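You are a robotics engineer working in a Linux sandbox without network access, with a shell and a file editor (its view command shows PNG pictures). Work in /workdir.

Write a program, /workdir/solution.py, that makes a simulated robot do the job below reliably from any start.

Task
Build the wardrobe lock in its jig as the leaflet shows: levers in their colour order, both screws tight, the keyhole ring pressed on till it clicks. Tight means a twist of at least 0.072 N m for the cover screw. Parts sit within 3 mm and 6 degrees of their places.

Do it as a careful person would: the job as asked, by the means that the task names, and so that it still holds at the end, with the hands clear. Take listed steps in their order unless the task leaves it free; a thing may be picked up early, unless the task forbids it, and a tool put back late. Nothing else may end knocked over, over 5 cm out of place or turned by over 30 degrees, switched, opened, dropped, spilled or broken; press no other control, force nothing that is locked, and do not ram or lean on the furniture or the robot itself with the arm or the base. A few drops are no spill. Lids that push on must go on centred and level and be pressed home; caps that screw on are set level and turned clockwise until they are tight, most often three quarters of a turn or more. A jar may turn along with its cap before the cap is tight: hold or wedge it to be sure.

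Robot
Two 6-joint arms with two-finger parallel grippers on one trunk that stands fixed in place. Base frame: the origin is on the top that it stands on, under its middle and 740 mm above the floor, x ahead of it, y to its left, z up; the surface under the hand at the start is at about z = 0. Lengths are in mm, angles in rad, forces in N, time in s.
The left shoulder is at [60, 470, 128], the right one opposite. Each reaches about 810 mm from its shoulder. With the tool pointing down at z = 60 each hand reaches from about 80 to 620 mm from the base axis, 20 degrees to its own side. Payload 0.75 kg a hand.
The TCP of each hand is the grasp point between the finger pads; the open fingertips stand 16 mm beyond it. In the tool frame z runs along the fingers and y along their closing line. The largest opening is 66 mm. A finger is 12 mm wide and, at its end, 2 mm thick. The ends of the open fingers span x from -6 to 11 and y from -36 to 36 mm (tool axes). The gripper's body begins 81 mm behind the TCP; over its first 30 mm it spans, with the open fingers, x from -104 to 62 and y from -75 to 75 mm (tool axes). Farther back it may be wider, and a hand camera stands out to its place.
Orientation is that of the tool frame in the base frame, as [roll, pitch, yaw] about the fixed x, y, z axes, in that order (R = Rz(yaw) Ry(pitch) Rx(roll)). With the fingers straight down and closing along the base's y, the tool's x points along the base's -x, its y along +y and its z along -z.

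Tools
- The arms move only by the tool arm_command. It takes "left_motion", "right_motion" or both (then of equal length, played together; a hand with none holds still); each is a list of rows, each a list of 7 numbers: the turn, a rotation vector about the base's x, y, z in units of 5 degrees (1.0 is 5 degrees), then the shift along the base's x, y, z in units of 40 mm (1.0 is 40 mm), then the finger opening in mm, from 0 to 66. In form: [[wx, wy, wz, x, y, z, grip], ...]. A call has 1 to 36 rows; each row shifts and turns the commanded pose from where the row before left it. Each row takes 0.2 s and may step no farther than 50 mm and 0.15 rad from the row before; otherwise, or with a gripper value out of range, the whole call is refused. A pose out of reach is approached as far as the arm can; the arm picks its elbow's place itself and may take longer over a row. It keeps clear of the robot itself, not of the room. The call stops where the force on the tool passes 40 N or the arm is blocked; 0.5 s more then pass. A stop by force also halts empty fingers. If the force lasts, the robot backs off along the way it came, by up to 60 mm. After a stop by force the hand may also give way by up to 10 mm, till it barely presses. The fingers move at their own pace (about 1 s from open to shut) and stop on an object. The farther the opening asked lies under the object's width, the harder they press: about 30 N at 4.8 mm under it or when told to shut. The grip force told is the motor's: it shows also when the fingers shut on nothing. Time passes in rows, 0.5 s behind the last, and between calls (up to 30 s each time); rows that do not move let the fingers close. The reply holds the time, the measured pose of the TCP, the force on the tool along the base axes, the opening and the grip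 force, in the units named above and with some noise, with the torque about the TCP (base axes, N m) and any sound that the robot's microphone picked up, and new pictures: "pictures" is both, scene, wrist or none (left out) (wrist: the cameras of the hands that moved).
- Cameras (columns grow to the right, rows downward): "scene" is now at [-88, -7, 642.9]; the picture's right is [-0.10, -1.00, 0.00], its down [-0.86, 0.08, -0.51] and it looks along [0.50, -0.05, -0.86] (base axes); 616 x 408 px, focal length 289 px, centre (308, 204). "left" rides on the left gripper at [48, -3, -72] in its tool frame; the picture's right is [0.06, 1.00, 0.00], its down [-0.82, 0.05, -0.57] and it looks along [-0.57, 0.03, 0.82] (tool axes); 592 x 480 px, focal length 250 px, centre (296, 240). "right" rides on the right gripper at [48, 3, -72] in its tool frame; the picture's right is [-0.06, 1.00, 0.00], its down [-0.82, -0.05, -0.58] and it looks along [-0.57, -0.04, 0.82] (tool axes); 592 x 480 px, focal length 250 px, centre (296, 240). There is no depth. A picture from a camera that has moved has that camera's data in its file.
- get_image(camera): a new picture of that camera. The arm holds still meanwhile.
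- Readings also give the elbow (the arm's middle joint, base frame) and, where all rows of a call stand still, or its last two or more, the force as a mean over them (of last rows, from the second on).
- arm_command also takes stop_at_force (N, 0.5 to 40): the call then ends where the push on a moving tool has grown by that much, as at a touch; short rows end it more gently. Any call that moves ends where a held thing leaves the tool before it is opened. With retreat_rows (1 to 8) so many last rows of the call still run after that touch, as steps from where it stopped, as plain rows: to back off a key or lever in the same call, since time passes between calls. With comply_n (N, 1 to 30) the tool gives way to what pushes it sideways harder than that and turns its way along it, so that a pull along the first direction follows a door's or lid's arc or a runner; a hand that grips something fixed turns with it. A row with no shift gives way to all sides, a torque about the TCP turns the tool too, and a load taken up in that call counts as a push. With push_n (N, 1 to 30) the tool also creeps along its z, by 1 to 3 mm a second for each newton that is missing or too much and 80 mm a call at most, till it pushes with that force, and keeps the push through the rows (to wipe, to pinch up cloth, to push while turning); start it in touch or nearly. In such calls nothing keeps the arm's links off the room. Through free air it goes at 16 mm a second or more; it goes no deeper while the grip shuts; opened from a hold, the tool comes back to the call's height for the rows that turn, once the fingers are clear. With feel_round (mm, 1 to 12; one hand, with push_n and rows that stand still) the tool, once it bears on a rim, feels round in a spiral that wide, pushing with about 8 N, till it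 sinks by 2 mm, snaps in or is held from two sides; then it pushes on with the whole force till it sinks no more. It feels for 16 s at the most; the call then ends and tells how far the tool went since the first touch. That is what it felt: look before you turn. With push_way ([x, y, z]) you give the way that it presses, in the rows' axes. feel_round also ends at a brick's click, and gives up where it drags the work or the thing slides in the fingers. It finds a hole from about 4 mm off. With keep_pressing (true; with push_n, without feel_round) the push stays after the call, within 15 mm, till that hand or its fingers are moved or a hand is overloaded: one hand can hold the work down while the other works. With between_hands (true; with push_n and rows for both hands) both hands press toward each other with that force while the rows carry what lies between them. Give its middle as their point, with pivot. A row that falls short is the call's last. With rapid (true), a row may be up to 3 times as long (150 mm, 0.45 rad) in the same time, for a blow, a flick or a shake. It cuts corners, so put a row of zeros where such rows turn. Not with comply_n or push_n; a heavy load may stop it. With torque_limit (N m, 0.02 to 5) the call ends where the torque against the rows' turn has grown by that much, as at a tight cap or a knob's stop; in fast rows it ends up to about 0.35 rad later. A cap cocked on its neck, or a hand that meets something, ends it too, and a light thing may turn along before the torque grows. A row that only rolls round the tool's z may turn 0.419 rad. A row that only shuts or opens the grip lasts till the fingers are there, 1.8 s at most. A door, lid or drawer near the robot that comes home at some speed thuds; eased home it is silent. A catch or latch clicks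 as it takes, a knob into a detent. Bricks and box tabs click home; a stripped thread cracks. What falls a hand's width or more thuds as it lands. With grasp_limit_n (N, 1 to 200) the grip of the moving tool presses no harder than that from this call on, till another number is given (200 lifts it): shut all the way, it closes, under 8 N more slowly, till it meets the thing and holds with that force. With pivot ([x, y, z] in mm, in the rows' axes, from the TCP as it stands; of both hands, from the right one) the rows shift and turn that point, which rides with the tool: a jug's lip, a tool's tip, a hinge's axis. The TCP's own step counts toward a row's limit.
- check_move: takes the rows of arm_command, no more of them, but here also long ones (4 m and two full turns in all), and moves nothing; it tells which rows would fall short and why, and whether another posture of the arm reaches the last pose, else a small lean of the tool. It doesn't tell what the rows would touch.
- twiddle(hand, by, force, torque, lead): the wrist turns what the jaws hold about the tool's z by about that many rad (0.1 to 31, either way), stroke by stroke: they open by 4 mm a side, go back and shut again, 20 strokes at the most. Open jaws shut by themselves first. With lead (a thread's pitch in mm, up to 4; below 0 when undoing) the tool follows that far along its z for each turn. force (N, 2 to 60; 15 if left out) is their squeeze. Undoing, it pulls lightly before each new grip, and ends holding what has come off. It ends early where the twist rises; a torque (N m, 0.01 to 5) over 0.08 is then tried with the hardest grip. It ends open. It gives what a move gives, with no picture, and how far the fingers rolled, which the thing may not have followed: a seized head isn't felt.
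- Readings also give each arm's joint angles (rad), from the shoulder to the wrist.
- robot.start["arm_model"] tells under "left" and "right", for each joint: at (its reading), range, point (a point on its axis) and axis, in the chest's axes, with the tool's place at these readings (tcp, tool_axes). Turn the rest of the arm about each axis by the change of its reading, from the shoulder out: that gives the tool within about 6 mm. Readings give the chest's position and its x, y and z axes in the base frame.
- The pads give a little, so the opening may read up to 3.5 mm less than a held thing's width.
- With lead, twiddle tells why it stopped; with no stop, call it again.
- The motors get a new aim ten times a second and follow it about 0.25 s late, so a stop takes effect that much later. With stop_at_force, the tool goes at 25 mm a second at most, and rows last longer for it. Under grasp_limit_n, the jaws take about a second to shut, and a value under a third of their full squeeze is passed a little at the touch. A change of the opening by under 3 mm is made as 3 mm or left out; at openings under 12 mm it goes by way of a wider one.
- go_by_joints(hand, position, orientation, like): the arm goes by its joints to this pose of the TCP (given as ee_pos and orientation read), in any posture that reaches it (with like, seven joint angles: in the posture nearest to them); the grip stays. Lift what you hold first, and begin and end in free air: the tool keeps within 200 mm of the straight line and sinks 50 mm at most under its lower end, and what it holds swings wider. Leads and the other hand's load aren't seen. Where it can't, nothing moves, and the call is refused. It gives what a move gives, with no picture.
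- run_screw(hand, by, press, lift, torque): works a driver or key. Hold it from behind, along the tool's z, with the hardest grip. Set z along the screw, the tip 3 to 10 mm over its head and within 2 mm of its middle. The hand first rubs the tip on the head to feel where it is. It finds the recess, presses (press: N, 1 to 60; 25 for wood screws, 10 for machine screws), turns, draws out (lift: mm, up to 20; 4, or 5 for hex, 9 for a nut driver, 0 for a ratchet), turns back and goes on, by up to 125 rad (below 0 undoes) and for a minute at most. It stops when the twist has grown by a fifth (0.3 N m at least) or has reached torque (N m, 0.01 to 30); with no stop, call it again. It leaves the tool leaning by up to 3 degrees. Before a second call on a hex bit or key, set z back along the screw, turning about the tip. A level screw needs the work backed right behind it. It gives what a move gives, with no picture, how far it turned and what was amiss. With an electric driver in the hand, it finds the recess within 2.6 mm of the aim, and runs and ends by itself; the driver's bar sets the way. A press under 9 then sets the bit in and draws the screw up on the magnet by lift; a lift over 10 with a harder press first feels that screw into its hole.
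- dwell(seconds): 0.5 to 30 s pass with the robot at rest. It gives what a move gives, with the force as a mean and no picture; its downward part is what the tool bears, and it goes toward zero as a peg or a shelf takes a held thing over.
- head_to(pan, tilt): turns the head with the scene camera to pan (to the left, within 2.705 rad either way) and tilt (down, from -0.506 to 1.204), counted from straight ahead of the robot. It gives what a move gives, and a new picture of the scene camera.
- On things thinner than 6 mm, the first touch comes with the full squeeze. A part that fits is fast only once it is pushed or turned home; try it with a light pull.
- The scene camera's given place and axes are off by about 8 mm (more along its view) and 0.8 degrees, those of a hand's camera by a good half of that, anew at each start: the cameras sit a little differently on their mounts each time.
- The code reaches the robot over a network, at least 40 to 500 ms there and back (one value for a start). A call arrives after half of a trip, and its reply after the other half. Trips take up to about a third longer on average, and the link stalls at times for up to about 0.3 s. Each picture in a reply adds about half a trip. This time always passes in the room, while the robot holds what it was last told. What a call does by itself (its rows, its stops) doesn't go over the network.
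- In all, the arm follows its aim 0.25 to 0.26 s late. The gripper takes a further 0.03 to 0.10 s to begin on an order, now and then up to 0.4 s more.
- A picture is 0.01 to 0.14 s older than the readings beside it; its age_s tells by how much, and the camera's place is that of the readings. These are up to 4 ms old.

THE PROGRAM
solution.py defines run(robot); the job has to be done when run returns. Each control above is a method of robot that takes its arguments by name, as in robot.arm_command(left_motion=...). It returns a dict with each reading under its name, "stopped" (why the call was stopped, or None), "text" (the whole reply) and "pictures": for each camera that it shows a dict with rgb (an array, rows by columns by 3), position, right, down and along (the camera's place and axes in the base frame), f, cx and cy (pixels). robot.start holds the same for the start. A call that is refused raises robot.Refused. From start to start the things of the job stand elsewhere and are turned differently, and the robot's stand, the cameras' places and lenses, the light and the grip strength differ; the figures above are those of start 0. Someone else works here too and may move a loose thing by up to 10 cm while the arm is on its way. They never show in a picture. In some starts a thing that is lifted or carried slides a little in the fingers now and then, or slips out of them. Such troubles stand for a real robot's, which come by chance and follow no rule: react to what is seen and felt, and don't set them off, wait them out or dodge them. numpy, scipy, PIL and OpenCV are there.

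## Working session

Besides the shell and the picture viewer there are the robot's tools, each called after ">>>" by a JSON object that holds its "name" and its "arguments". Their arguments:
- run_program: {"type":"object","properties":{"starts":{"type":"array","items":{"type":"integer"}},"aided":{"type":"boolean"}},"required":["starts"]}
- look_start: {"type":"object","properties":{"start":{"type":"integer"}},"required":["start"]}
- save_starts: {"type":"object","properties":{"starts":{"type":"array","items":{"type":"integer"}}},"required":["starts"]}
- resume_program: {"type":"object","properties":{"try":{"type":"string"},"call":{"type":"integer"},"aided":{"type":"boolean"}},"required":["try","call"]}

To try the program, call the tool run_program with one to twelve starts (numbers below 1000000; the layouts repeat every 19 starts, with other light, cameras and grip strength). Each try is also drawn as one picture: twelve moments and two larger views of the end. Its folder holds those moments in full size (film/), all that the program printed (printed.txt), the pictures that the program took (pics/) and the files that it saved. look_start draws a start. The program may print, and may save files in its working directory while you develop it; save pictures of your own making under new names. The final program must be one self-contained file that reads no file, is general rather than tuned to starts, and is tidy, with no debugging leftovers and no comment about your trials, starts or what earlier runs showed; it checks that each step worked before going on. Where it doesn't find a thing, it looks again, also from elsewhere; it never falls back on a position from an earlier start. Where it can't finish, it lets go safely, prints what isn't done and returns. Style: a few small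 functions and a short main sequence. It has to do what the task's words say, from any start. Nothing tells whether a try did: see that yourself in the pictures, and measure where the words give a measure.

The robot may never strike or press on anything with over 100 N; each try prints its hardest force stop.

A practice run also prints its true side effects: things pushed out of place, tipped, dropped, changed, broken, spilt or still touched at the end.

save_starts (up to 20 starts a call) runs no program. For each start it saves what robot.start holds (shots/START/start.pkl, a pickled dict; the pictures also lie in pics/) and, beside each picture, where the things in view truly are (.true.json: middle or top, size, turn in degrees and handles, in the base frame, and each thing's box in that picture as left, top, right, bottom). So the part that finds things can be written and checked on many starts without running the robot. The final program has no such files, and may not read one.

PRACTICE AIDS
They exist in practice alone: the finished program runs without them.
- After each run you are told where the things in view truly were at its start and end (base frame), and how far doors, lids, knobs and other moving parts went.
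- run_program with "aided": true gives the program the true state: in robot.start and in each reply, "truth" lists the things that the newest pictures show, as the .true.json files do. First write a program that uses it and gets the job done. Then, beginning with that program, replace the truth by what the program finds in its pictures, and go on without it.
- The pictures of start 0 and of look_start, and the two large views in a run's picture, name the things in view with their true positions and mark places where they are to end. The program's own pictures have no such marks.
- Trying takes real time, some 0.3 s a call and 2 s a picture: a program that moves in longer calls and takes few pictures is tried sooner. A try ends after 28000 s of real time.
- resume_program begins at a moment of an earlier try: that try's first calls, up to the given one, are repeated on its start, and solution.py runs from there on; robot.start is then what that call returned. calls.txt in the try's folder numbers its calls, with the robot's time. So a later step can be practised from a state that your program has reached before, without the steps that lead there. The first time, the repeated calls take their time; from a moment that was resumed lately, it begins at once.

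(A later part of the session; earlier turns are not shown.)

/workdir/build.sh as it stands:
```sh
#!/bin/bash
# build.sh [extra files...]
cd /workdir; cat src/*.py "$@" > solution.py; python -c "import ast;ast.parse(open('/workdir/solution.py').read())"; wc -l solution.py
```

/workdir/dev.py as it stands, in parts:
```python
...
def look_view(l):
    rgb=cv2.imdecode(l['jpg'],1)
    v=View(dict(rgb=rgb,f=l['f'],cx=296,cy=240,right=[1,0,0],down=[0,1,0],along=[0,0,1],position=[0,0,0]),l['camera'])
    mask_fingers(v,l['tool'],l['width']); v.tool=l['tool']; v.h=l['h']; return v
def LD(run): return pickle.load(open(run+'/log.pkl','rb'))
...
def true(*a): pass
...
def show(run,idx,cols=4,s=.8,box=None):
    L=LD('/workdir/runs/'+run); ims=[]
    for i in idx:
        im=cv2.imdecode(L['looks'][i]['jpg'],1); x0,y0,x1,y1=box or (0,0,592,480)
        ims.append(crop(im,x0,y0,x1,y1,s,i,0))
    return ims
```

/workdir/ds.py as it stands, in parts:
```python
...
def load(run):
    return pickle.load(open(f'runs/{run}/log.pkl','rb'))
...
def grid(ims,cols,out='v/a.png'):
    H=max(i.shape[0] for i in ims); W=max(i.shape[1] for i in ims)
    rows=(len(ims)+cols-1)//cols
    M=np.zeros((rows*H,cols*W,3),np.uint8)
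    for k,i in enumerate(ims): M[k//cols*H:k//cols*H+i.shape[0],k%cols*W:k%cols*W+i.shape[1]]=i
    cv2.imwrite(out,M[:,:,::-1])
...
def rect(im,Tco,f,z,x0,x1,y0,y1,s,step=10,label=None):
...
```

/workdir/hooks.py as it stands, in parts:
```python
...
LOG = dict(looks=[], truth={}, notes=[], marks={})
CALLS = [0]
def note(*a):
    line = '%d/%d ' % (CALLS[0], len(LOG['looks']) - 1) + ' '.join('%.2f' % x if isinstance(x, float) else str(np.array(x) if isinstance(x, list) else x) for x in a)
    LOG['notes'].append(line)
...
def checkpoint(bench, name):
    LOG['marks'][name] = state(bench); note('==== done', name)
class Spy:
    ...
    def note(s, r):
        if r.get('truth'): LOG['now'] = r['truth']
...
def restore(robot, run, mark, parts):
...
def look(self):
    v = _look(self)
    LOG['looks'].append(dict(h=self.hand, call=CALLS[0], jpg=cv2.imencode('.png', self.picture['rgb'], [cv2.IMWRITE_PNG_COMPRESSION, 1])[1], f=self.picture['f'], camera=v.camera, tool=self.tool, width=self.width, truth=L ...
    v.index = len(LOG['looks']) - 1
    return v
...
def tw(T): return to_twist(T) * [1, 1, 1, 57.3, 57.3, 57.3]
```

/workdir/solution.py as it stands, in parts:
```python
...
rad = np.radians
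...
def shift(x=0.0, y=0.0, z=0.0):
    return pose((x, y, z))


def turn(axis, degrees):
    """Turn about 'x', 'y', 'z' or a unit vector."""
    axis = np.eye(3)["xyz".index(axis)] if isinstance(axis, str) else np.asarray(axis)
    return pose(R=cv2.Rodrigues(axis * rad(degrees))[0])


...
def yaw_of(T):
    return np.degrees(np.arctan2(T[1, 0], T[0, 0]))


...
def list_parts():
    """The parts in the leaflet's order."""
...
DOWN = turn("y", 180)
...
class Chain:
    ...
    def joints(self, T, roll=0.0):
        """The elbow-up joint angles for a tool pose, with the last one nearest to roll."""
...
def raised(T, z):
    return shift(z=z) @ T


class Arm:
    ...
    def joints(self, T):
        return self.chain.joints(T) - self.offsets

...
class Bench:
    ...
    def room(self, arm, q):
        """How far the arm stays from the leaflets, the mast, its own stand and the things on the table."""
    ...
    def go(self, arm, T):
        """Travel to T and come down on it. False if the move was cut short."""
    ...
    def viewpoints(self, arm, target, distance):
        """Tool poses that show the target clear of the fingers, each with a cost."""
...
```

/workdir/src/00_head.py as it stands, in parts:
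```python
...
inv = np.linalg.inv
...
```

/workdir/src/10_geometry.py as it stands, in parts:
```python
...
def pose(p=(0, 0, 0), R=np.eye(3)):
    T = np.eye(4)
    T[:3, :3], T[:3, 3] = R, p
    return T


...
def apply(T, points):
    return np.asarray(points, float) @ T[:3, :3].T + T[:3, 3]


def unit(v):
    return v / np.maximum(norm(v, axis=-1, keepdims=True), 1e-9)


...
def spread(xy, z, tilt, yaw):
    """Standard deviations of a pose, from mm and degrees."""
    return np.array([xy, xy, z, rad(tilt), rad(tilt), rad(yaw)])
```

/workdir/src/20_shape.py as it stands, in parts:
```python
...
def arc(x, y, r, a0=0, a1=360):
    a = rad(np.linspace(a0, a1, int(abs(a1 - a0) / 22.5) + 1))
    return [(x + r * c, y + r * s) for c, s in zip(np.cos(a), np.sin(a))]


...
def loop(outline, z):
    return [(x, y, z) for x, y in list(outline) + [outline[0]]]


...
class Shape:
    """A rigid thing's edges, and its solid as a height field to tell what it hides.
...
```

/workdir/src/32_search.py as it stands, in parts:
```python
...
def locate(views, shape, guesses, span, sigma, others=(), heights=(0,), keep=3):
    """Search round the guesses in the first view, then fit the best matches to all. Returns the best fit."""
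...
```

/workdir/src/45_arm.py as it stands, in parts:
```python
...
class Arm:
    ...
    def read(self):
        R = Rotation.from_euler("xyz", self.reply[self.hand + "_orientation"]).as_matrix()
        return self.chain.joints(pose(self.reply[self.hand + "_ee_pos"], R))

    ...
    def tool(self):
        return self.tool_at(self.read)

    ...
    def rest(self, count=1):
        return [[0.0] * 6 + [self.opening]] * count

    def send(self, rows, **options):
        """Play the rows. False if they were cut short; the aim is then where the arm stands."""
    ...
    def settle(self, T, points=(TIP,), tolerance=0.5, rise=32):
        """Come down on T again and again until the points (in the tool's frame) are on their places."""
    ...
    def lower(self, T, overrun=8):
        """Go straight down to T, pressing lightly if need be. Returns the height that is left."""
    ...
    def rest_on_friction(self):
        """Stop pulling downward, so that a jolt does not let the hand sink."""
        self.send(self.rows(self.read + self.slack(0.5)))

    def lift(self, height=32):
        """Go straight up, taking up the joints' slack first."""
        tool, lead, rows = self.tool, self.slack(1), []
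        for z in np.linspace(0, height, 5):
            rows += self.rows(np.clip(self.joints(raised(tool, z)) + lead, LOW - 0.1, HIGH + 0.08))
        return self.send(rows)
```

```bash
cd /workdir && ls runs | tr '\n' ' '; ls runs/031_start4; python - <<'E'
from dev import *
L=LD('runs/031_start4')
for t in L['now']: print(t)
import json,glob
for s in range(19):
    for f in sorted(glob.glob(f'shots/{s}/pics/*scene*.true.json')):
        d=json.load(open(f)); d=d if isinstance(d,list) else d.get('things',d)
        print(s,[{k:v for k,v in t.items() if k not in('box','name')} for t in d if 'driver' in t['name']])
E
cat ds.py
```

```text
002_start1 003_start0 004_start0 005_start0 006_start10 007_start11 007_start3 007_start9 008_start11 008_start3 009_start3 010_start11 010_start3 010_start9 011_start11 011_start17 012_start11 012_start17 013_start0 013_start1 013_start10 013_start12 013_start13 013_start14 013_start15 013_start2 013_start3 013_start4 013_start6 013_start8 014_start3 014_start4 015_start3 015_start4 016_start4 017_start4 018_start4 019_start4 020_start4 021_start4 022_start4 023_start4 024_start4 025_start4 026_start4 027_start4 028_start4 029_start4 030_start4 031_start4 calls.txt
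film
film.png
log.pkl
notes.txt
pics
printed.txt
solution.py
{'name': 'lock case', 'centre': [203.0, 20.0, 27.0], 'size': [104.0, 58.0, 29.0], 'yaw': -90.0, 'tilt': 0, 'foot_top_z': [12.0, 41.0]}
{'name': 'lock bolt', 'centre': [213.0, 33.0, 24.0], 'size': [110.0, 20.0, 17.0], 'yaw': -90.0, 'tilt': 0, 'foot_top_z': [15.0, 32.0]}
{'name': 'key barrel', 'centre': [186.0, 20.0, 29.0], 'size': [12.0, 12.0, 28.0], 'yaw': 102.0, 'tilt': 0, 'foot_top_z': [15.0, 43.0]}
{'name': 'lock cover', 'centre': [202.0, 20.0, 34.0], 'size': [104.0, 58.0, 2.0], 'yaw': -90.0, 'tilt': 0, 'foot_top_z': [33.0, 35.0]}
{'name': 'cover screw', 'centre': [185.0, 61.0, 32.0], 'size': [9.0, 9.0, 14.0], 'yaw': -132.0, 'tilt': 0, 'foot_top_z': [25.0, 39.0]}
{'name': 'cross screwdriver', 'centre': [336.0, -294.0, 15.0], 'size': [204.0, 34.0, 31.0], 'yaw': 3.0, 'tilt': 0, 'foot_top_z': [0.0, 31.0], 'handles': [[280.0, -297.0, 15.0]]}
{'name': 'lock leaflet', 'centre': [503.0, 42.0, 133.0], 'size': [420.0, 193.0, 265.0], 'yaw': -86.0, 'tilt': 0, 'foot_top_z': [0.0, 265.0]}
0 [{'centre': [287.0, -436.0, 15.0], 'size': [204.0, 34.0, 31.0], 'yaw': -20.0, 'tilt': 0, 'foot_top_z': [0.0, 31.0], 'handles': [[234.0, -417.0, 15.0]]}]
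1 [{'centre': [195.0, -336.0, 15.0], 'size': [204.0, 34.0, 31.0], 'yaw': 6.0, 'tilt': 0, 'foot_top_z': [0.0, 31.0], 'handles': [[139.0, -342.0, 15.0]]}]
2 [{'centre': [322.0, -453.0, 15.0], 'size': [204.0, 34.0, 31.0], 'yaw': 20.0, 'tilt': 0, 'foot_top_z': [0.0, 31.0], 'handles': [[269.0, -473.0, 15.0]]}]
3 [{'centre': [378.0, -397.0, 15.0], 'size': [204.0, 34.0, 31.0], 'yaw': 26.0, 'tilt': 0, 'foot_top_z': [0.0, 31.0], 'handles': [[327.0, -422.0, 15.0]]}]
4 [{'centre': [336.0, -294.0, 15.0], 'size': [204.0, 34.0, 31.0], 'yaw': 3.0, 'tilt': 0, 'foot_top_z': [0.0, 31.0], 'handles': [[280.0, -297.0, 15.0]]}]
5 [{'centre': [226.0, -372.0, 15.0], 'size': [204.0, 34.0, 31.0], 'yaw': 6.0, 'tilt': 0, 'foot_top_z': [0.0, 31.0], 'handles': [[169.0, -378.0, 15.0]]}]
6 [{'centre': [233.0, -387.0, 15.0], 'size': [204.0, 34.0, 31.0], 'yaw': -8.0, 'tilt': 0, 'foot_top_z': [0.0, 31.0], 'handles': [[177.0, -379.0, 15.0]]}]
7 [{'centre': [353.0, -401.0, 15.0], 'size': [204.0, 34.0, 31.0], 'yaw': 30.0, 'tilt': 0, 'foot_top_z': [0.0, 31.0], 'handles': [[304.0, -430.0, 15.0]]}]
8 [{'centre': [312.0, -512.0, 15.0], 'size': [204.0, 34.0, 31.0], 'yaw': 32.0, 'tilt': 0, 'foot_top_z': [0.0, 31.0], 'handles': [[264.0, -542.0, 15.0]]}]
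9 [{'centre': [436.0, -352.0, 15.0], 'size': [204.0, 34.0, 31.0], 'yaw': -2.0, 'tilt': 0, 'foot_top_z': [0.0, 31.0], 'handles': [[380.0, -350.0, 15.0]]}]
10 [{'centre': [468.0, -328.0, 15.0], 'size': [204.0, 34.0, 31.0], 'yaw': -6.0, 'tilt': 0, 'foot_top_z': [0.0, 31.0], 'handles': [[412.0, -322.0, 15.0]]}]
11 [{'centre': [251.0, -364.0, 15.0], 'size': [204.0, 34.0, 31.0], 'yaw': 7.0, 'tilt': 0, 'foot_top_z': [0.0, 31.0], 'handles': [[195.0, -371.0, 15.0]]}]
12 [{'centre': [303.0, -406.0, 15.0], 'size': [204.0, 34.0, 31.0], 'yaw': 2.0, 'tilt': 0, 'foot_top_z': [0.0, 31.0], 'handles': [[246.0, -408.0, 15.0]]}]
13 [{'centre': [177.0, -329.0, 15.0], 'size': [204.0, 34.0, 31.0], 'yaw': -14.0, 'tilt': 0, 'foot_top_z': [0.0, 31.0], 'handles': [[123.0, -315.0, 15.0]]}]
14 [{'centre': [157.0, -326.0, 15.0], 'size': [204.0, 34.0, 31.0], 'yaw': -9.0, 'tilt': 0, 'foot_top_z': [0.0, 31.0], 'handles': [[102.0, -317.0, 15.0]]}]
15 [{'centre': [334.0, -354.0, 15.0], 'size': [204.0, 34.0, 31.0], 'yaw': -5.0, 'tilt': 0, 'foot_top_z': [0.0, 31.0], 'handles': [[277.0, -348.0, 15.0]]}]
16 [{'centre': [337.0, -426.0, 15.0], 'size': [204.0, 34.0, 31.0], 'yaw': -6.0, 'tilt': 0, 'foot_top_z': [0.0, 31.0], 'handles': [[281.0, -420.0, 15.0]]}]
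17 [{'centre': [284.0, -487.0, 15.0], 'size': [204.0, 34.0, 31.0], 'yaw': 32.0, 'tilt': 0, 'foot_top_z': [0.0, 31.0], 'handles': [[236.0, -517.0, 15.0]]}]
18 [{'centre': [254.0, -358.0, 15.0], 'size': [204.0, 34.0, 31.0], 'yaw': 23.0, 'tilt': 0, 'foot_top_z': [0.0, 31.0], 'handles': [[202.0, -380.0, 15.0]]}]
import pickle,numpy as np,cv2
def load(run):
    return pickle.load(open(f'runs/{run}/log.pkl','rb'))
def img(r): return r['pictures'][r['h']]['rgb']
def grid(ims,cols,out='v/a.png'):
    H=max(i.shape[0] for i in ims); W=max(i.shape[1] for i in ims)
    rows=(len(ims)+cols-1)//cols
    M=np.zeros((rows*H,cols*W,3),np.uint8)
    for k,i in enumerate(ims): M[k//cols*H:k//cols*H+i.shape[0],k%cols*W:k%cols*W+i.shape[1]]=i
    cv2.imwrite(out,M[:,:,::-1])
def crop(im,x0,y0,x1,y1,s,label=None,ticks=20,gamma=0.75):
    c=cv2.resize(im[y0:y1,x0:x1],None,fx=s,fy=s,interpolation=cv2.INTER_CUBIC)
    c=(255*(c/255.)**gamma).astype(np.uint8)
    if ticks:
        for x in range(-(-x0//ticks)*ticks,x1,ticks):
            X=int((x-x0+.5)*s); cv2.line(c,(X,0),(X,6),(0,255,255),1); cv2.putText(c,str(x),(X-10,16),0,0.33,(0,255,255),1)
        for y in range(-(-y0//ticks)*ticks,y1,ticks):
            Y=int((y-y0+.5)*s); cv2.line(c,(0,Y),(6,Y),(0,255,255),1); cv2.putText(c,str(y),(8,Y+3),0,0.33,(0,255,255),1)
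    if label is not None: cv2.putText(c,str(label),(35,35),0,0.6,(255,255,0),2)
    return c
def camT(p):
    T=np.eye(4); T[:3,:3]=np.array([p['right'],p['down'],p['along']]).T; T[:3,3]=p['position']; return T
def rect(im,Tco,f,z,x0,x1,y0,y1,s,step=10,label=None):
    # Tco: object->camera ; output x right, y up
    xs=x0+(np.arange(int((x1-x0)*s))+.5)/s; ys=y1-(np.arange(int((y1-y0)*s))+.5)/s
    X,Y=np.meshgrid(xs,ys); P=np.stack([X,Y,X*0+z],-1)@Tco[:3,:3].T+Tco[:3,3]
    u=P[...,0]/P[...,2]*f+im.shape[1]/2-.5; v=P[...,1]/P[...,2]*f+im.shape[0]/2-.5
    c=cv2.remap(im,u.astype('f4'),v.astype('f4'),cv2.INTER_CUBIC)
    c=(255*(c/255.)**0.75).astype(np.uint8)
    if step:
      for x in range(-(-x0//step)*step,x1,step):
        cv2.putText(c,str(x),(int((x-x0)*s)-8,12),0,0.35,(0,255,255),1)
        for y in range(-(-y0//step)*step,y1,step):
            cv2.circle(c,(int((x-x0)*s),int((y1-y)*s)),1,(255,0,255),-1)
      for y in range(-(-y0//step)*step,y1,step): cv2.putText(c,str(y),(0,int((y1-y)*s)+4),0,0.35,(0,255,255),1)
    if label is not None: cv2.putText(c,str(label),(35,35),0,0.6,(255,255,0),2)
    return c
def T4(p,yaw=0):
    a=np.radians(yaw); T=np.eye(4); T[:2,:2]=[[np.cos(a),-np.sin(a)],[np.sin(a),np.cos(a)]]; T[:3,3]=p; return T
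```

```bash
cd /workdir && cat > exp.py <<'E'


def driver(): return str([(t['centre'], t['yaw'], t['tilt'], t['size'], t.get('handles')) for t in LOG.get('now') or [] if 'driver' in t['name']]).replace('.0', '')
def run(robot):
    parts = list_parts()
    bench = restore(robot, '023_start4', 'lined', parts); LOG['bench'] = bench; CALLS[0] = 645
    for a in bench.arms: a.aim = a.read
    arm = bench.arms[0]
    spot = np.array([325, -294, 15.])
    for yaw in (0, 90, 180, -90):
        ch = [(c + 3 * (1 - np.cos(rad(yaw_of(T) - yaw))), T) for c, T in bench.viewpoints(arm, spot, 190)]
        bench.go(arm, min(ch, key=lambda c: c[0])[1]); arm.look(); note(driver())
    # cramped places
    for x, y, yaw in ((155, -379, 6), (162, -377, -8), (124, -344, 6), (86, -315, -9), (188, -386, 23), (223, -525, 32)):
        for flip in (0, 180):
            T = shift(x, y, 19) @ turn('z', yaw + flip) @ DOWN
            aim = arm.aim.copy(); q = arm.joints(T); o = arm.opening; arm.opening = 45
            way = [arm.joints(raised(T, 100)), q]
            rows = arm.rows(way[0]) + arm.rows(q); arm.aim = aim; arm.opening = o
            try:
                r = robot._r.check_move(right_motion=rows[:36]); note(x, y, flip, len(rows), q, '%.0f' % bench.room(arm, q), r['text'][:260].replace('\n', ' '))
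            except Exception as e: note(x, y, flip, repr(e)[:200])
E
./build.sh exp.py hooks.py >/dev/null; cat src/*.py exp.py hooks.py > solution.py; tail -3 runs/027_start4/calls.txt | cut -c1-200
```

```text
643 1711.3 s arm_command
644 1713.1 s arm_command
645 1713.4 s get_image
```

>>> {"name": "resume_program", "arguments": {"try": "027_start4", "call": 645, "aided": true}}

```text
start 4: the program ran to its end; ended at 1753 s after 22 calls; force stops 0; side effects: none; picture: runs/032_start4/film.png
truly, at the start (base frame, mm): lock case middle [90.0, -142.0, 21.0], turned 14.0 degrees; lock bolt middle [227.0, -188.0, 21.0], turned -83.0 degrees; guide sleeve middle [73.0, 222.0, 9.0], turned 141.0 degrees; key barrel middle [276.0, -42.0, 14.0], turned 150.0 degrees; red lock lever middle [301.0, 308.0, 23.0], turned -90.0 degrees; white lock lever middle [182.0, 208.0, 23.0], turned -90.0 degrees; blue lock lever middle [240.0, 308.0, 23.0], turned -90.0 degrees; purple lock lever middle [301.0, 223.0, 23.0], turned -92.0 degrees; green lock lever middle [182.0, 302.0, 23.0], turned -86.0 degrees; black lock lever middle [241.0, 208.0, 23.0], turned -90.0 degrees; lock cover middle [338.0, -190.0, 23.0], turned -90.0 degrees; cover screw middle [360.0, 75.0, 4.0], turned -166.0 degrees; cover screw middle [282.0, 120.0, 4.0], turned -22.0 degrees; keyhole ring middle [280.0, 11.0, 4.0], turned -79.0 degrees; lock leaflet middle [503.0, 42.0, 133.0], turned -86.0 degrees; cross screwdriver middle [336.0, -294.0, 15.0], turned 3.0 degrees
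truly, at the end (base frame, mm): lock case middle [204.0, 20.0, 27.0], turned -90.0 degrees; lock bolt middle [214.0, 33.0, 24.0], turned -90.0 degrees; key barrel middle [187.0, 19.0, 29.0], turned 103.0 degrees; lock cover middle [203.0, 19.0, 34.0], turned -90.0 degrees; cover screw middle [360.0, 75.0, 4.0], turned -166.0 degrees; cover screw middle [185.0, 61.0, 32.0], turned -132.0 degrees; keyhole ring middle [280.0, 11.0, 4.0], turned -79.0 degrees; cross screwdriver middle [336.0, -294.0, 15.0], turned 3.0 degrees; new spring middle [193.0, 560.0, 20.0], turned -90.0 degrees; lock leaflet middle [503.0, 42.0, 133.0], turned -86.0 degrees; handle leaflet middle [532.0, 740.0, 133.0], turned -90.0 degrees
cpu 0 looks 14 calls 655
```

```bash
cd /workdir && cut -c1-420 runs/032_start4/notes.txt; python - <<'E'
from dev import *
L=LD('runs/032_start4'); n=len(L['looks'])
grid(show('032_start4',range(n-4,n),s=1.3),2)
E
```

```text
648/10 [([336, -294, 15], 3, 0, [204, 34, 31], [[280, -297, 15]])]
651/11 [([336, -294, 15], 3, 0, [204, 34, 31], [[280, -297, 15]])]
653/12 [([336, -294, 15], 3, 0, [204, 34, 31], [[280, -297, 15]])]
655/13 [([336, -294, 15], 3, 0, [204, 34, 31], [[280, -297, 15]])]
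655/13 155 -379 0 15 [ 0.8 -0.5  2.8 -0.   0.8  0.6] -21 right hand would fall short: row 12, 13, 14, 15 (row 12: the arm would meet the robot's body; short by 7.0 mm and 0.0 rad; no clear posture reaches the last pose from here)
655/13 155 -379 180 17 [ 0.8 -0.5  2.8 -0.   0.8 -2.5] -42 right hand would fall short: row 14, 15, 16, 17 (row 14: the arm would meet the robot's body; short by 4.0 mm and 0.0 rad; no clear posture reaches the last pose from here)
655/13 162 -377 0 17 [ 0.7 -0.5  2.8 -0.   0.8  0.9] -22 right hand would fall short: row 14, 15, 16, 17 (row 14: the arm would meet the robot's body; short by 4.0 mm and 0.0 rad; no clear posture reaches the last pose from here)
655/13 162 -377 180 15 [ 0.7 -0.5  2.8 -0.   0.8 -2.3] -22 right hand would fall short: row 12, 13, 14, 15 (row 12: the arm would meet the robot's body; short by 7.0 mm and 0.0 rad; no clear posture reaches the last pose from here)
655/13 124 -344 0 16 [ 1.1 -0.5  2.8 -0.   0.8  1. ] -24 right hand would fall short: row 13, 14, 15, 16 (row 13: the arm would meet the robot's body; short by 5.0 mm and 0.0 rad; no clear posture reaches the last pose from here)
655/13 124 -344 180 17 [ 1.1 -0.5  2.8 -0.   0.8 -2.2] -24 right hand would fall short: row 15, 16, 17 (row 15: the arm would meet the robot's body; short by 20.0 mm and 0.0 rad; no clear posture reaches the last pose from here)
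655/13 86 -315 0 17 [ 1.4 -0.4  2.7 -0.   0.8  1.5] -23 right hand would fall short: row 16, 17 (row 16: the arm would meet the robot's body; short by 10.0 mm and 0.0 rad; no clear posture reaches the last pose from here; it does with the tool turned by [-0.262, 0.035, 0.0] rad about the base axes)
655/13 86 -315 180 15 [ 1.4 -0.4  2.7 -0.   0.8 -1.6] -23 right hand would fall short: row 14, 15 (row 14: the arm would meet the robot's body; short by 15.0 mm and 0.0 rad; no clear posture reaches the last pose from here; it does with the tool turned by [-0.262, 0.035, 0.0] rad about the base axes)
655/13 188 -386 0 13 [ 0.6 -0.4  2.7 -0.   0.8  0.2] -12 every row is in reach
655/13 188 -386 180 19 [ 0.6 -0.4  2.7 -0.   0.8 -3. ] -54 every row is in reach
655/13 223 -525 0 14 [-0.3 -0.3  2.7 -0.   0.8 -0.9] 10 right hand would fall short: row 14 (row 14: the arm would meet the robot's body; short by 14.0 mm and 0.0 rad; no clear posture reaches the last pose from here; it does with the tool turned by [-0.262, 0.052, 0.0] rad about the base axes)
655/13 223 -525 180 34 [-0.3 -0.3  2.7 -0.   0.8  2.2] 10 right hand would fall short: row 34 (row 34: the arm would meet the robot's body; short by 12.0 mm and 0.0 rad; no clear posture reaches the last pose from here; it does with the tool turned by [0.227, 0.14, 0.0] rad about the base axes)
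```

View /workdir/v/a.png

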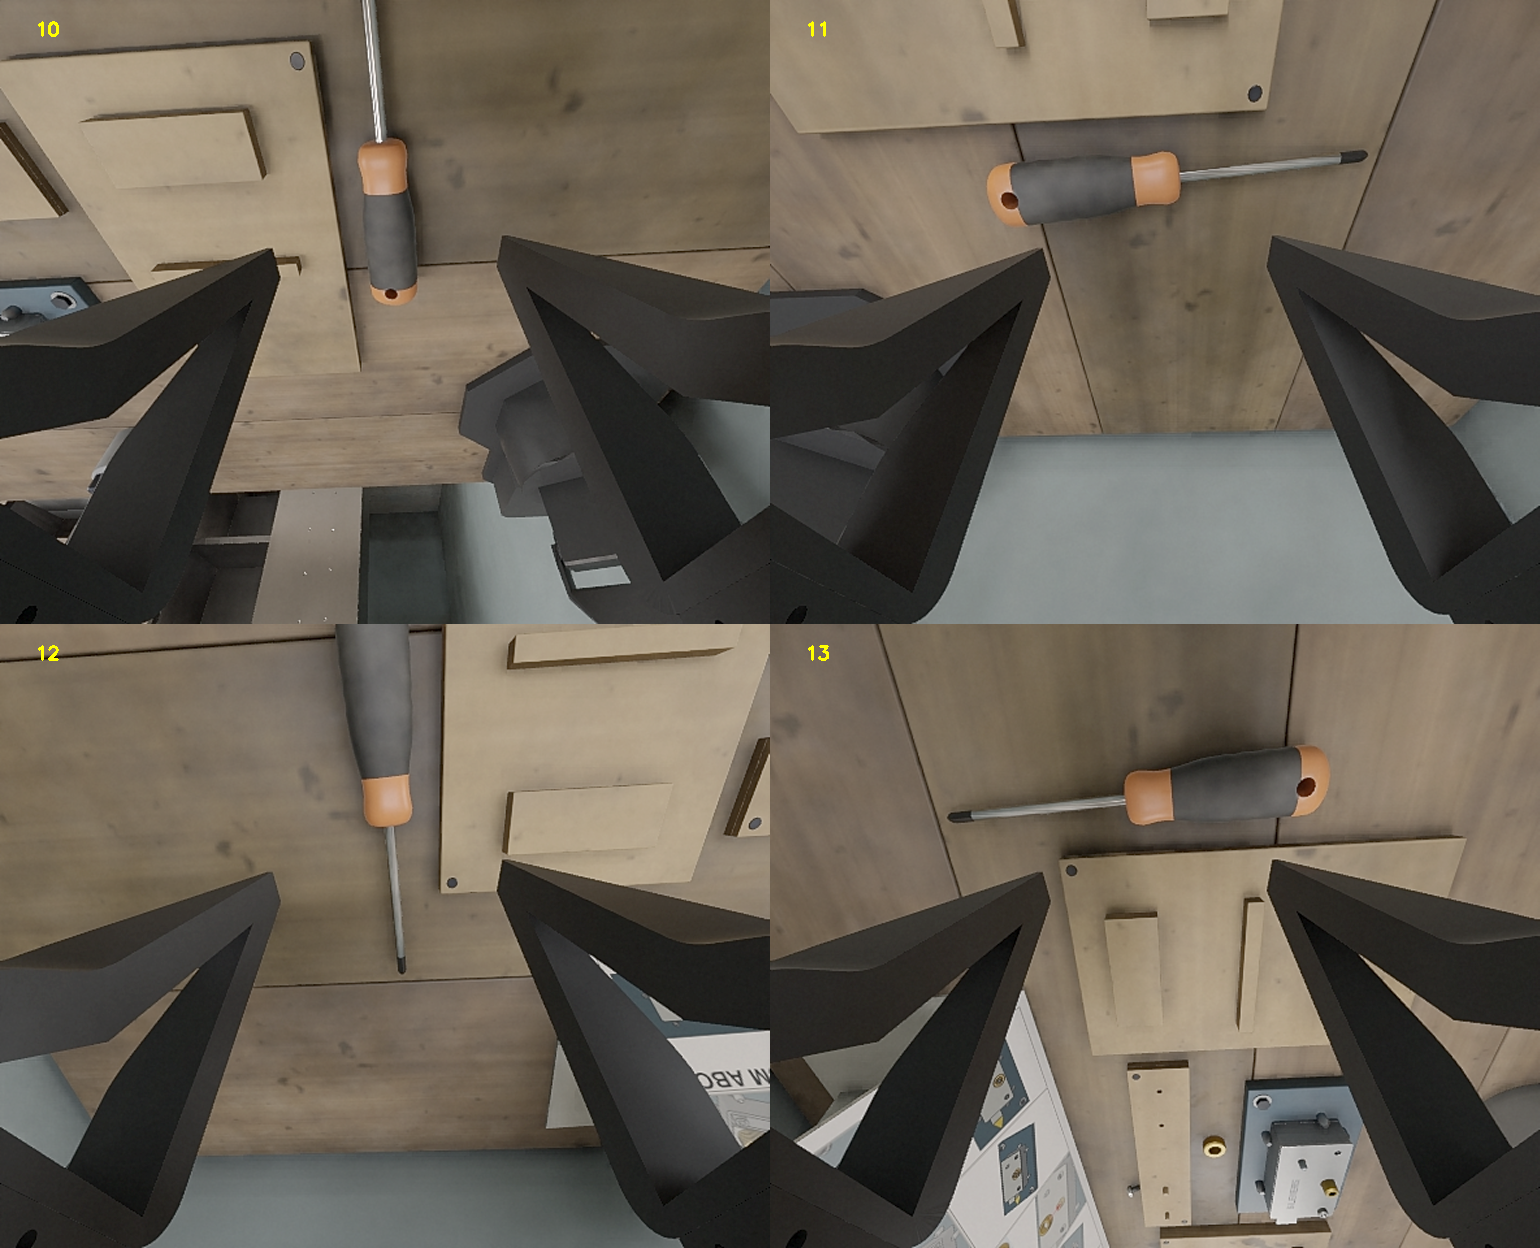

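```bash
cd /workdir && python - <<'E'
from dev import *
L=LD('runs/032_start4'); ims=[]
for i in (10,11,13):
    v=look_view(L['looks'][i]); T=shift(336,-294,0)@turn('z',3)
    ims.append(rect(v.rgb,inv(v.camera)@T,v.f,15,-115,115,-30,30,6))
grid(ims,1)
E
```

```text
(no output)
```

View /workdir/v/a.png

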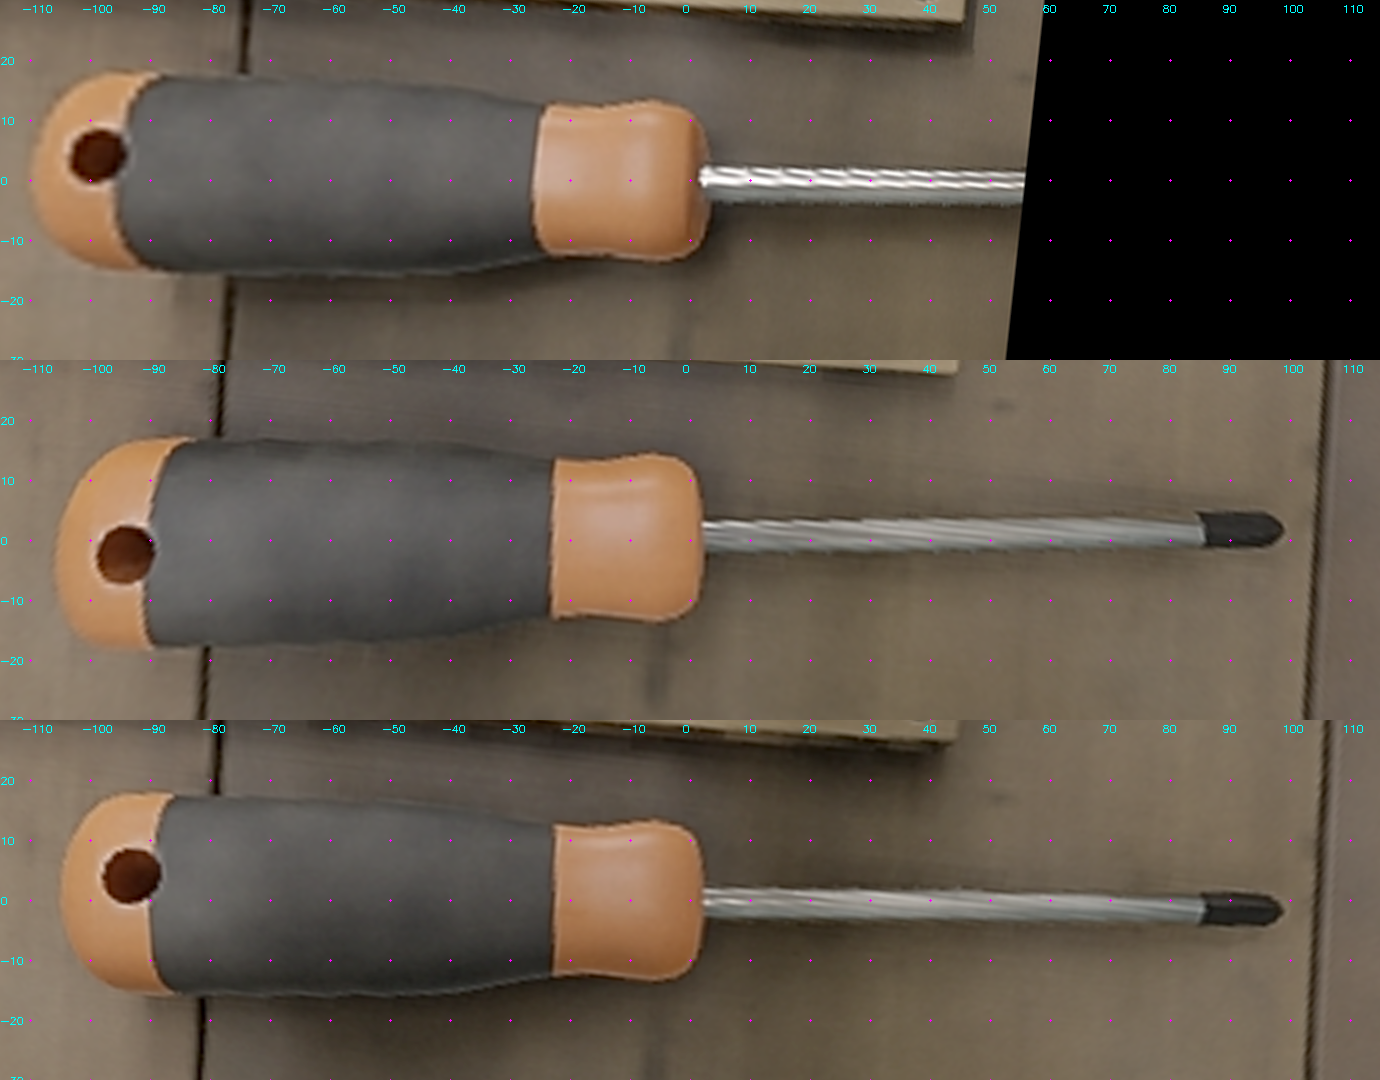

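```bash
cd /workdir && cat > exp.py <<'E'


DRIVER = Shape(lathes=[(0, 0, 0, [(0.8, 0), (3, 5), (3, 97), (11, 97), (13.3, 103), (12.5, 122), (15.5, 142), (16.7, 186), (13, 198), (5, 204)])],
               lines=[loop(arc(0, 0, r), z) for r, z in ((3, 13), (12.5, 122), (16.5, 188))], step=2)
def driver(): return str([(t['centre'], t['yaw'], t['tilt'], t['foot_top_z']) for t in LOG.get('now') or [] if 'driver' in t['name']]).replace('.0', '')
def run(robot):
    parts = list_parts()
    bench = restore(robot, '023_start4', 'lined', parts); LOG['bench'] = bench; CALLS[0] = 645
    for a in bench.arms: a.aim = a.read
    arm = bench.arms[0]
    D = shift(336, -294, 15.5) @ turn('z', 3) @ shift(99) @ turn('y', -90)
    G = 177
    def grasp_at(D): return pose(apply(D, (0, 0, G))) @ turn('z', yaw_of(D @ turn('y', 90))) @ DOWN @ shift(0, 0, -6)
    arm.opening = 50
    bench.go(arm, raised(grasp_at(D), 45)); view = arm.look()
    fit = locate([view], DRIVER, [D], 10, [0.5, 4, 4, rad(3), rad(0.5), rad(0.1)]); note('fit', fit.score, fit.count, tw(inv(D) @ fit.T))
    D = fit.T; tool = grasp_at(D)
    arm.settle(raised(tool, 15), tolerance=0.9); note('left', arm.lower(tool)); arm.rest_on_friction()
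    arm.opening = 0; arm.send(arm.rest(8), grasp_limit_n=8); note(arm.width, arm.reply['right_grasp_force'], tw(inv(tool) @ arm.tool)); arm.look()
    tip = D[:3, 3]; way = unit((tip - tool[:3, 3]) * (1, 1, 0))
    for a in (15, 30, 45, 60, 75, 90):
        T = tool.copy(); T[:3, 3] = tool[:3, 3] + way * G * (1 - np.cos(rad(a))) * 0.7 + (0, 0, G * np.sin(rad(a)) - 10 * (a > 20))
        arm.send(arm.rows(arm.joints(T), 4) + arm.rest()); arm.look(); note(a, arm.width, arm.tool[:3, 3], driver())
    arm.lift(40); arm.look(); note(arm.width, arm.tool[:3, 3], driver())
    arm.send(arm.rest(10)); arm.look(); note(arm.width, arm.tool[:3, 3], driver())
    checkpoint(bench, 'hang')
E
./build.sh exp.py hooks.py
```

```text
1349 solution.py
```

>>> {"name": "resume_program", "arguments": {"try": "027_start4", "call": 645, "aided": true}}

```text
start 4: the program ran to its end; ended at 1754 s after 25 calls; force stops 0; side effects: lock driver is still touched; picture: runs/033_start4/film.png
truly, at the start (base frame, mm): lock case middle [90.0, -142.0, 21.0], turned 14.0 degrees; lock bolt middle [227.0, -188.0, 21.0], turned -83.0 degrees; guide sleeve middle [73.0, 222.0, 9.0], turned 141.0 degrees; key barrel middle [276.0, -42.0, 14.0], turned 150.0 degrees; red lock lever middle [301.0, 308.0, 23.0], turned -90.0 degrees; white lock lever middle [182.0, 208.0, 23.0], turned -90.0 degrees; blue lock lever middle [240.0, 308.0, 23.0], turned -90.0 degrees; purple lock lever middle [301.0, 223.0, 23.0], turned -92.0 degrees; green lock lever middle [182.0, 302.0, 23.0], turned -86.0 degrees; black lock lever middle [241.0, 208.0, 23.0], turned -90.0 degrees; lock cover middle [338.0, -190.0, 23.0], turned -90.0 degrees; cover screw middle [360.0, 75.0,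 4.0], turned -166.0 degrees; cover screw middle [282.0, 120.0, 4.0], turned -22.0 degrees; keyhole ring middle [280.0, 11.0, 4.0], turned -79.0 degrees; lock leaflet middle [503.0, 42.0, 133.0], turned -86.0 degrees; cross screwdriver middle [336.0, -294.0, 15.0], turned 3.0 degrees
truly, at the end (base frame, mm): lock case middle [204.0, 20.0, 27.0], turned -90.0 degrees; lock bolt middle [214.0, 33.0, 24.0], turned -90.0 degrees; key barrel middle [187.0, 19.0, 29.0], turned 103.0 degrees; lock cover middle [203.0, 19.0, 34.0], turned -90.0 degrees; cover screw middle [185.0, 61.0, 32.0], turned -132.0 degrees; keyhole ring middle [280.0, 11.0, 4.0], turned -79.0 degrees; cross screwdriver middle [455.0, -285.0, 199.0], turned 5.0 degrees; new spring middle [193.0, 560.0, 20.0], turned -90.0 degrees; lock leaflet middle [503.0, 42.0, 133.0], turned -86.0 degrees; handle leaflet middle [532.0, 740.0, 133.0], turned -90.0 degrees
cpu 1 looks 20 calls 670
```

```bash
cd /workdir && R=$(ls runs | tail -1); cut -c1-300 runs/$R/notes.txt; python - <<E
from dev import *
L=LD('runs/$R'); n=len(L['looks'])
grid(show('$R',range(n-10,n-1),s=.75),3)
E
```

```text
648/10 fit 0.44 347 [ 0.1  0.2  1.5 -0.  -0.1  0. ]
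650/10   settle 2 [-0.2  0.1  0.3]
651/10 left -0.59
653/10 31.40 7.20 [-0.7 -1.1  0.6 -0.  -0.3 -0.1]
656/12 15 31.30 [ 256.6 -302.5   55. ] [([334, -296, 38], 5, 9, [7, 69])]
658/13 30 31.30 [ 268.8 -301.3   86.4] [([346, -294, 69], 5, 9, [38, 101])]
660/14 45 31.30 [ 290.1 -300.7  123.8] [([367, -294, 106], 5, 10, [73, 138])]
662/15 60 31.30 [ 315.2 -296.7  158.9] [([393, -289, 143], 5, 8, [112, 173])]
664/16 75 31.30 [ 346.9 -294.9  175.5] [([425, -288, 159], 5, 9, [128, 190])]
666/17 90 31.30 [ 377.9 -291.3  182.3] [([456, -284, 165], 5, 9, [134, 196])]
668/18 31.30 [ 377.9 -292.5  217.1] [([455, -286, 199], 5, 10, [167, 232])]
670/19 31.30 [ 377.8 -292.6  217.6] [([455, -285, 199], 5, 10, [166, 232])]
670/19 ==== done hang
```

View /workdir/v/a.png

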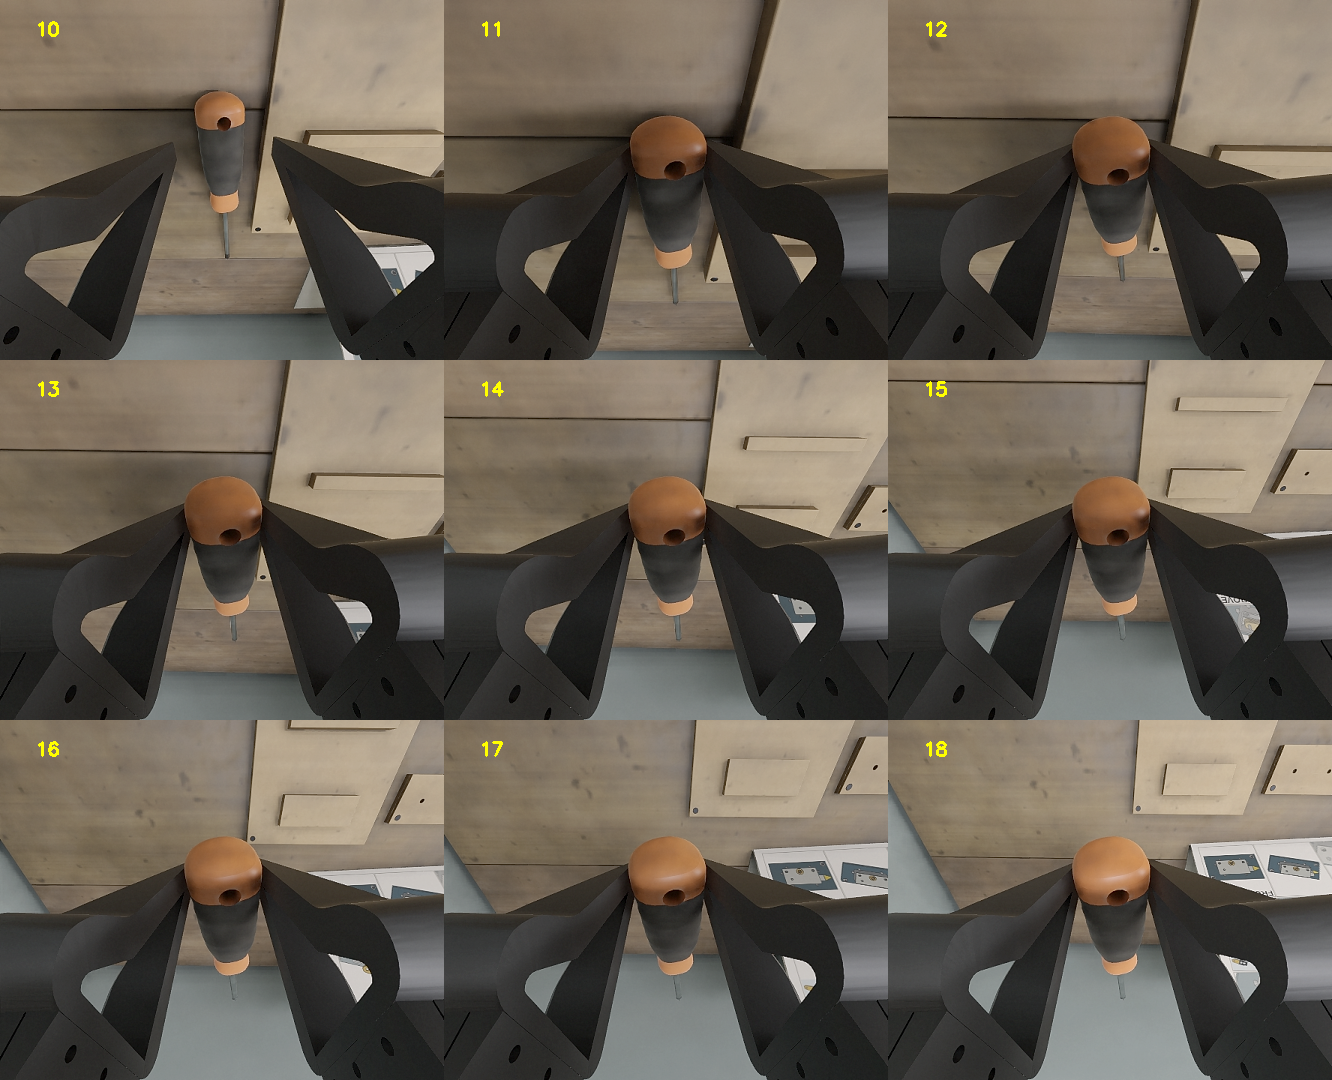

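```bash
cd /workdir && python - <<'E'
s=open('exp.py').read()
i=s.index('def run(robot)')
open('exp0.py','w').write(s[:i])
E
cat exp0.py > exp.py; cat >> exp.py <<'E'
def run(robot):
    parts = list_parts()
    bench = restore(robot, '033_start4', 'hang', parts); LOG['bench'] = bench; CALLS[0] = 670
    arm = bench.arms[0]
    for limit in (6, 5, 4, 3, 2.5, 2):
        arm.send(arm.rest(12), grasp_limit_n=limit, pictures='wrist'); note(limit, arm.width, arm.reply['right_grasp_force'], arm.tool[:3, 3], driver()); arm.look()
E
./build.sh exp.py hooks.py
```

```text
1334 solution.py
```

>>> {"name": "resume_program", "arguments": {"try": "033_start4", "call": 670, "aided": true}}

```text
start 4: the program ran to its end; ended at 1776 s after 12 calls; force stops 0; side effects: none; picture: runs/034_start4/film.png
truly, at the start (base frame, mm): lock case middle [90.0, -142.0, 21.0], turned 14.0 degrees; lock bolt middle [227.0, -188.0, 21.0], turned -83.0 degrees; guide sleeve middle [73.0, 222.0, 9.0], turned 141.0 degrees; key barrel middle [276.0, -42.0, 14.0], turned 150.0 degrees; red lock lever middle [301.0, 308.0, 23.0], turned -90.0 degrees; white lock lever middle [182.0, 208.0, 23.0], turned -90.0 degrees; blue lock lever middle [240.0, 308.0, 23.0], turned -90.0 degrees; purple lock lever middle [301.0, 223.0, 23.0], turned -92.0 degrees; green lock lever middle [182.0, 302.0, 23.0], turned -86.0 degrees; black lock lever middle [241.0, 208.0, 23.0], turned -90.0 degrees; lock cover middle [338.0, -190.0, 23.0], turned -90.0 degrees; cover screw middle [360.0, 75.0, 4.0], turned -166.0 degrees; cover screw middle [282.0, 120.0, 4.0], turned -22.0 degrees; keyhole ring middle [280.0, 11.0, 4.0], turned -79.0 degrees; lock leaflet middle [503.0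, 42.0, 133.0], turned -86.0 degrees; cross screwdriver middle [336.0, -294.0, 15.0], turned 3.0 degrees
truly, at the end (base frame, mm): lock case middle [204.0, 20.0, 27.0], turned -90.0 degrees; lock bolt middle [214.0, 33.0, 24.0], turned -90.0 degrees; key barrel middle [187.0, 19.0, 29.0], turned 103.0 degrees; lock cover middle [203.0, 19.0, 34.0], turned -90.0 degrees; cover screw middle [185.0, 61.0, 32.0], turned -132.0 degrees; keyhole ring middle [280.0, 11.0, 4.0], turned -79.0 degrees; cross screwdriver middle [459.0, -214.0, 14.0], turned -35.0 degrees; new spring middle [193.0, 560.0, 20.0], turned -90.0 degrees; lock leaflet middle [503.0, 43.0, 133.0], turned -86.0 degrees; handle leaflet middle [532.0, 740.0, 133.0], turned -90.0 degrees
cpu 0 looks 16 calls 682
```

```bash
cd /workdir && R=$(ls runs | tail -1); cut -c1-300 runs/$R/notes.txt
```

```text
671/9 6 31.30 7.50 [ 377.7 -292.7  217.4] [([455, -285, 199], 5, 10, [166, 232])]
673/10 5 31.30 6.80 [ 377.7 -292.7  217.4] [([455, -285, 199], 5, 10, [165, 232])]
675/11    !! arm_command stopped in row 4 (right hand): the held thing left the tool; the commanded pose is now the measured one []
675/11    )) heard: thud
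675/11 4 6.60 0.10 [ 377.7 -292.8  220.8] [([459, -214, 14], -35, 90, [-13, 41])]
677/12 3 0.00 2.30 [ 377.7 -292.8  220.7] [([459, -214, 14], -35, 90, [-13, 41])]
679/13 2.50 0.00 3.30 [ 377.7 -292.8  220.7] [([459, -214, 14], -35, 90, [-13, 41])]
681/14 2 0.00 3.00 [ 377.7 -292.8  220.7] [([459, -214, 14], -35, 90, [-13, 41])]
```

```bash
cd /workdir && cat exp0.py > exp.py; cat >> exp.py <<'E'
def sight_driver(arm, held):
    view = arm.look(); about = arm.tool @ shift(0, 0, 6); T = arm.tool @ held
    gs = [about @ shift(x, 0, z) @ turn('y', a) @ inv(about) @ T for x in (-3, 0, 3) for z in (-3, 0, 3) for a in range(-15, 16, 3)]
    fit = locate([view], DRIVER, gs, 1.5, spread(1.5, 1.5, 3, 3), keep=5)
    held = inv(arm.tool) @ fit.T
    note('held', fit.score, fit.count, held[:3, 3], apply(held, (0, 0, 177)), driver())
    return held
def run(robot):
    parts = list_parts()
    bench = restore(robot, '033_start4', 'hang', parts); LOG['bench'] = bench; CALLS[0] = 670
    arm = bench.arms[0]; G = 177
    held = shift(0, 0, 6) @ turn('y', -81) @ shift(z=G) @ turn('y', 180)
    held = sight_driver(arm, held)
    tip = np.array([330, -271, 4.])
    def at(a, pitch, back=0, up=0):
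        R = turn('z', 90) @ turn('y', pitch) @ DOWN
        p = tip + (0, -G * np.cos(rad(a)) - back, G * np.sin(rad(a)) + up)
        return pose(p) @ R @ shift(z=-6)
    T = at(54, 45, 12, 50); note(arm.joints(T), apply(T @ held, (0, 0, 0)))
    arm.send(arm.rows(arm.joints(T), 12) + arm.rest(2)); arm.look(); note(arm.tool[:3, 3], driver())
    arm.settle(at(54, 45, 12, 2), [(0, 0, 6)], 2); arm.look(); note(arm.tool[:3, 3], driver())
    for a, p in ((54, 45), (62, 40), (70, 30), (78, 20), (86, 10), (90, 4), (91.5, 0)):
        arm.send(arm.rows(arm.joints(at(a, p, 0, 1)), 6) + arm.rest()); arm.look(); note(a, p, arm.width, (arm.tool - at(a, p))[:3, 3], driver())
    arm.lift(40)
    held = sight_driver(arm, shift(0, 0, 6) @ shift(z=G) @ turn('y', 180))
    checkpoint(bench, 'hang')
E
./build.sh exp.py hooks.py
```

```text
1354 solution.py
```

>>> {"name": "resume_program", "arguments": {"try": "033_start4", "call": 670, "aided": true}}

```text
start 4: the program ran to its end; ended at 1783 s after 21 calls; force stops 0; side effects: lock driver is still touched; picture: runs/035_start4/film.png
truly, at the start (base frame, mm): lock case middle [90.0, -142.0, 21.0], turned 14.0 degrees; lock bolt middle [227.0, -188.0, 21.0], turned -83.0 degrees; guide sleeve middle [73.0, 222.0, 9.0], turned 141.0 degrees; key barrel middle [276.0, -42.0, 14.0], turned 150.0 degrees; red lock lever middle [301.0, 308.0, 23.0], turned -90.0 degrees; white lock lever middle [182.0, 208.0, 23.0], turned -90.0 degrees; blue lock lever middle [240.0, 308.0, 23.0], turned -90.0 degrees; purple lock lever middle [301.0, 223.0, 23.0], turned -92.0 degrees; green lock lever middle [182.0, 302.0, 23.0], turned -86.0 degrees; black lock lever middle [241.0, 208.0, 23.0], turned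 -90.0 degrees; lock cover middle [338.0, -190.0, 23.0], turned -90.0 degrees; cover screw middle [360.0, 75.0, 4.0], turned -166.0 degrees; cover screw middle [282.0, 120.0, 4.0], turned -22.0 degrees; keyhole ring middle [280.0, 11.0, 4.0], turned -79.0 degrees; lock leaflet middle [503.0, 42.0, 133.0], turned -86.0 degrees; cross screwdriver middle [336.0, -294.0, 15.0], turned 3.0 degrees
truly, at the end (base frame, mm): lock case middle [204.0, 20.0, 27.0], turned -90.0 degrees; lock bolt middle [214.0, 33.0, 24.0], turned -90.0 degrees; key barrel middle [187.0, 19.0, 29.0], turned 103.0 degrees; lock cover middle [203.0, 19.0, 34.0], turned -90.0 degrees; keyhole ring middle [280.0, 11.0, 4.0], turned -79.0 degrees; cross screwdriver middle [324.0, -261.0, 140.0], turned -173.0 degrees; new spring middle [193.0, 560.0, 20.0], turned -90.0 degrees; lock leaflet middle [503.0, 42.0, 133.0], turned -86.0 degrees; handle leaflet middle [532.0, 740.0, 133.0], turned -90.0 degrees
cpu 1 looks 21 calls 691
```

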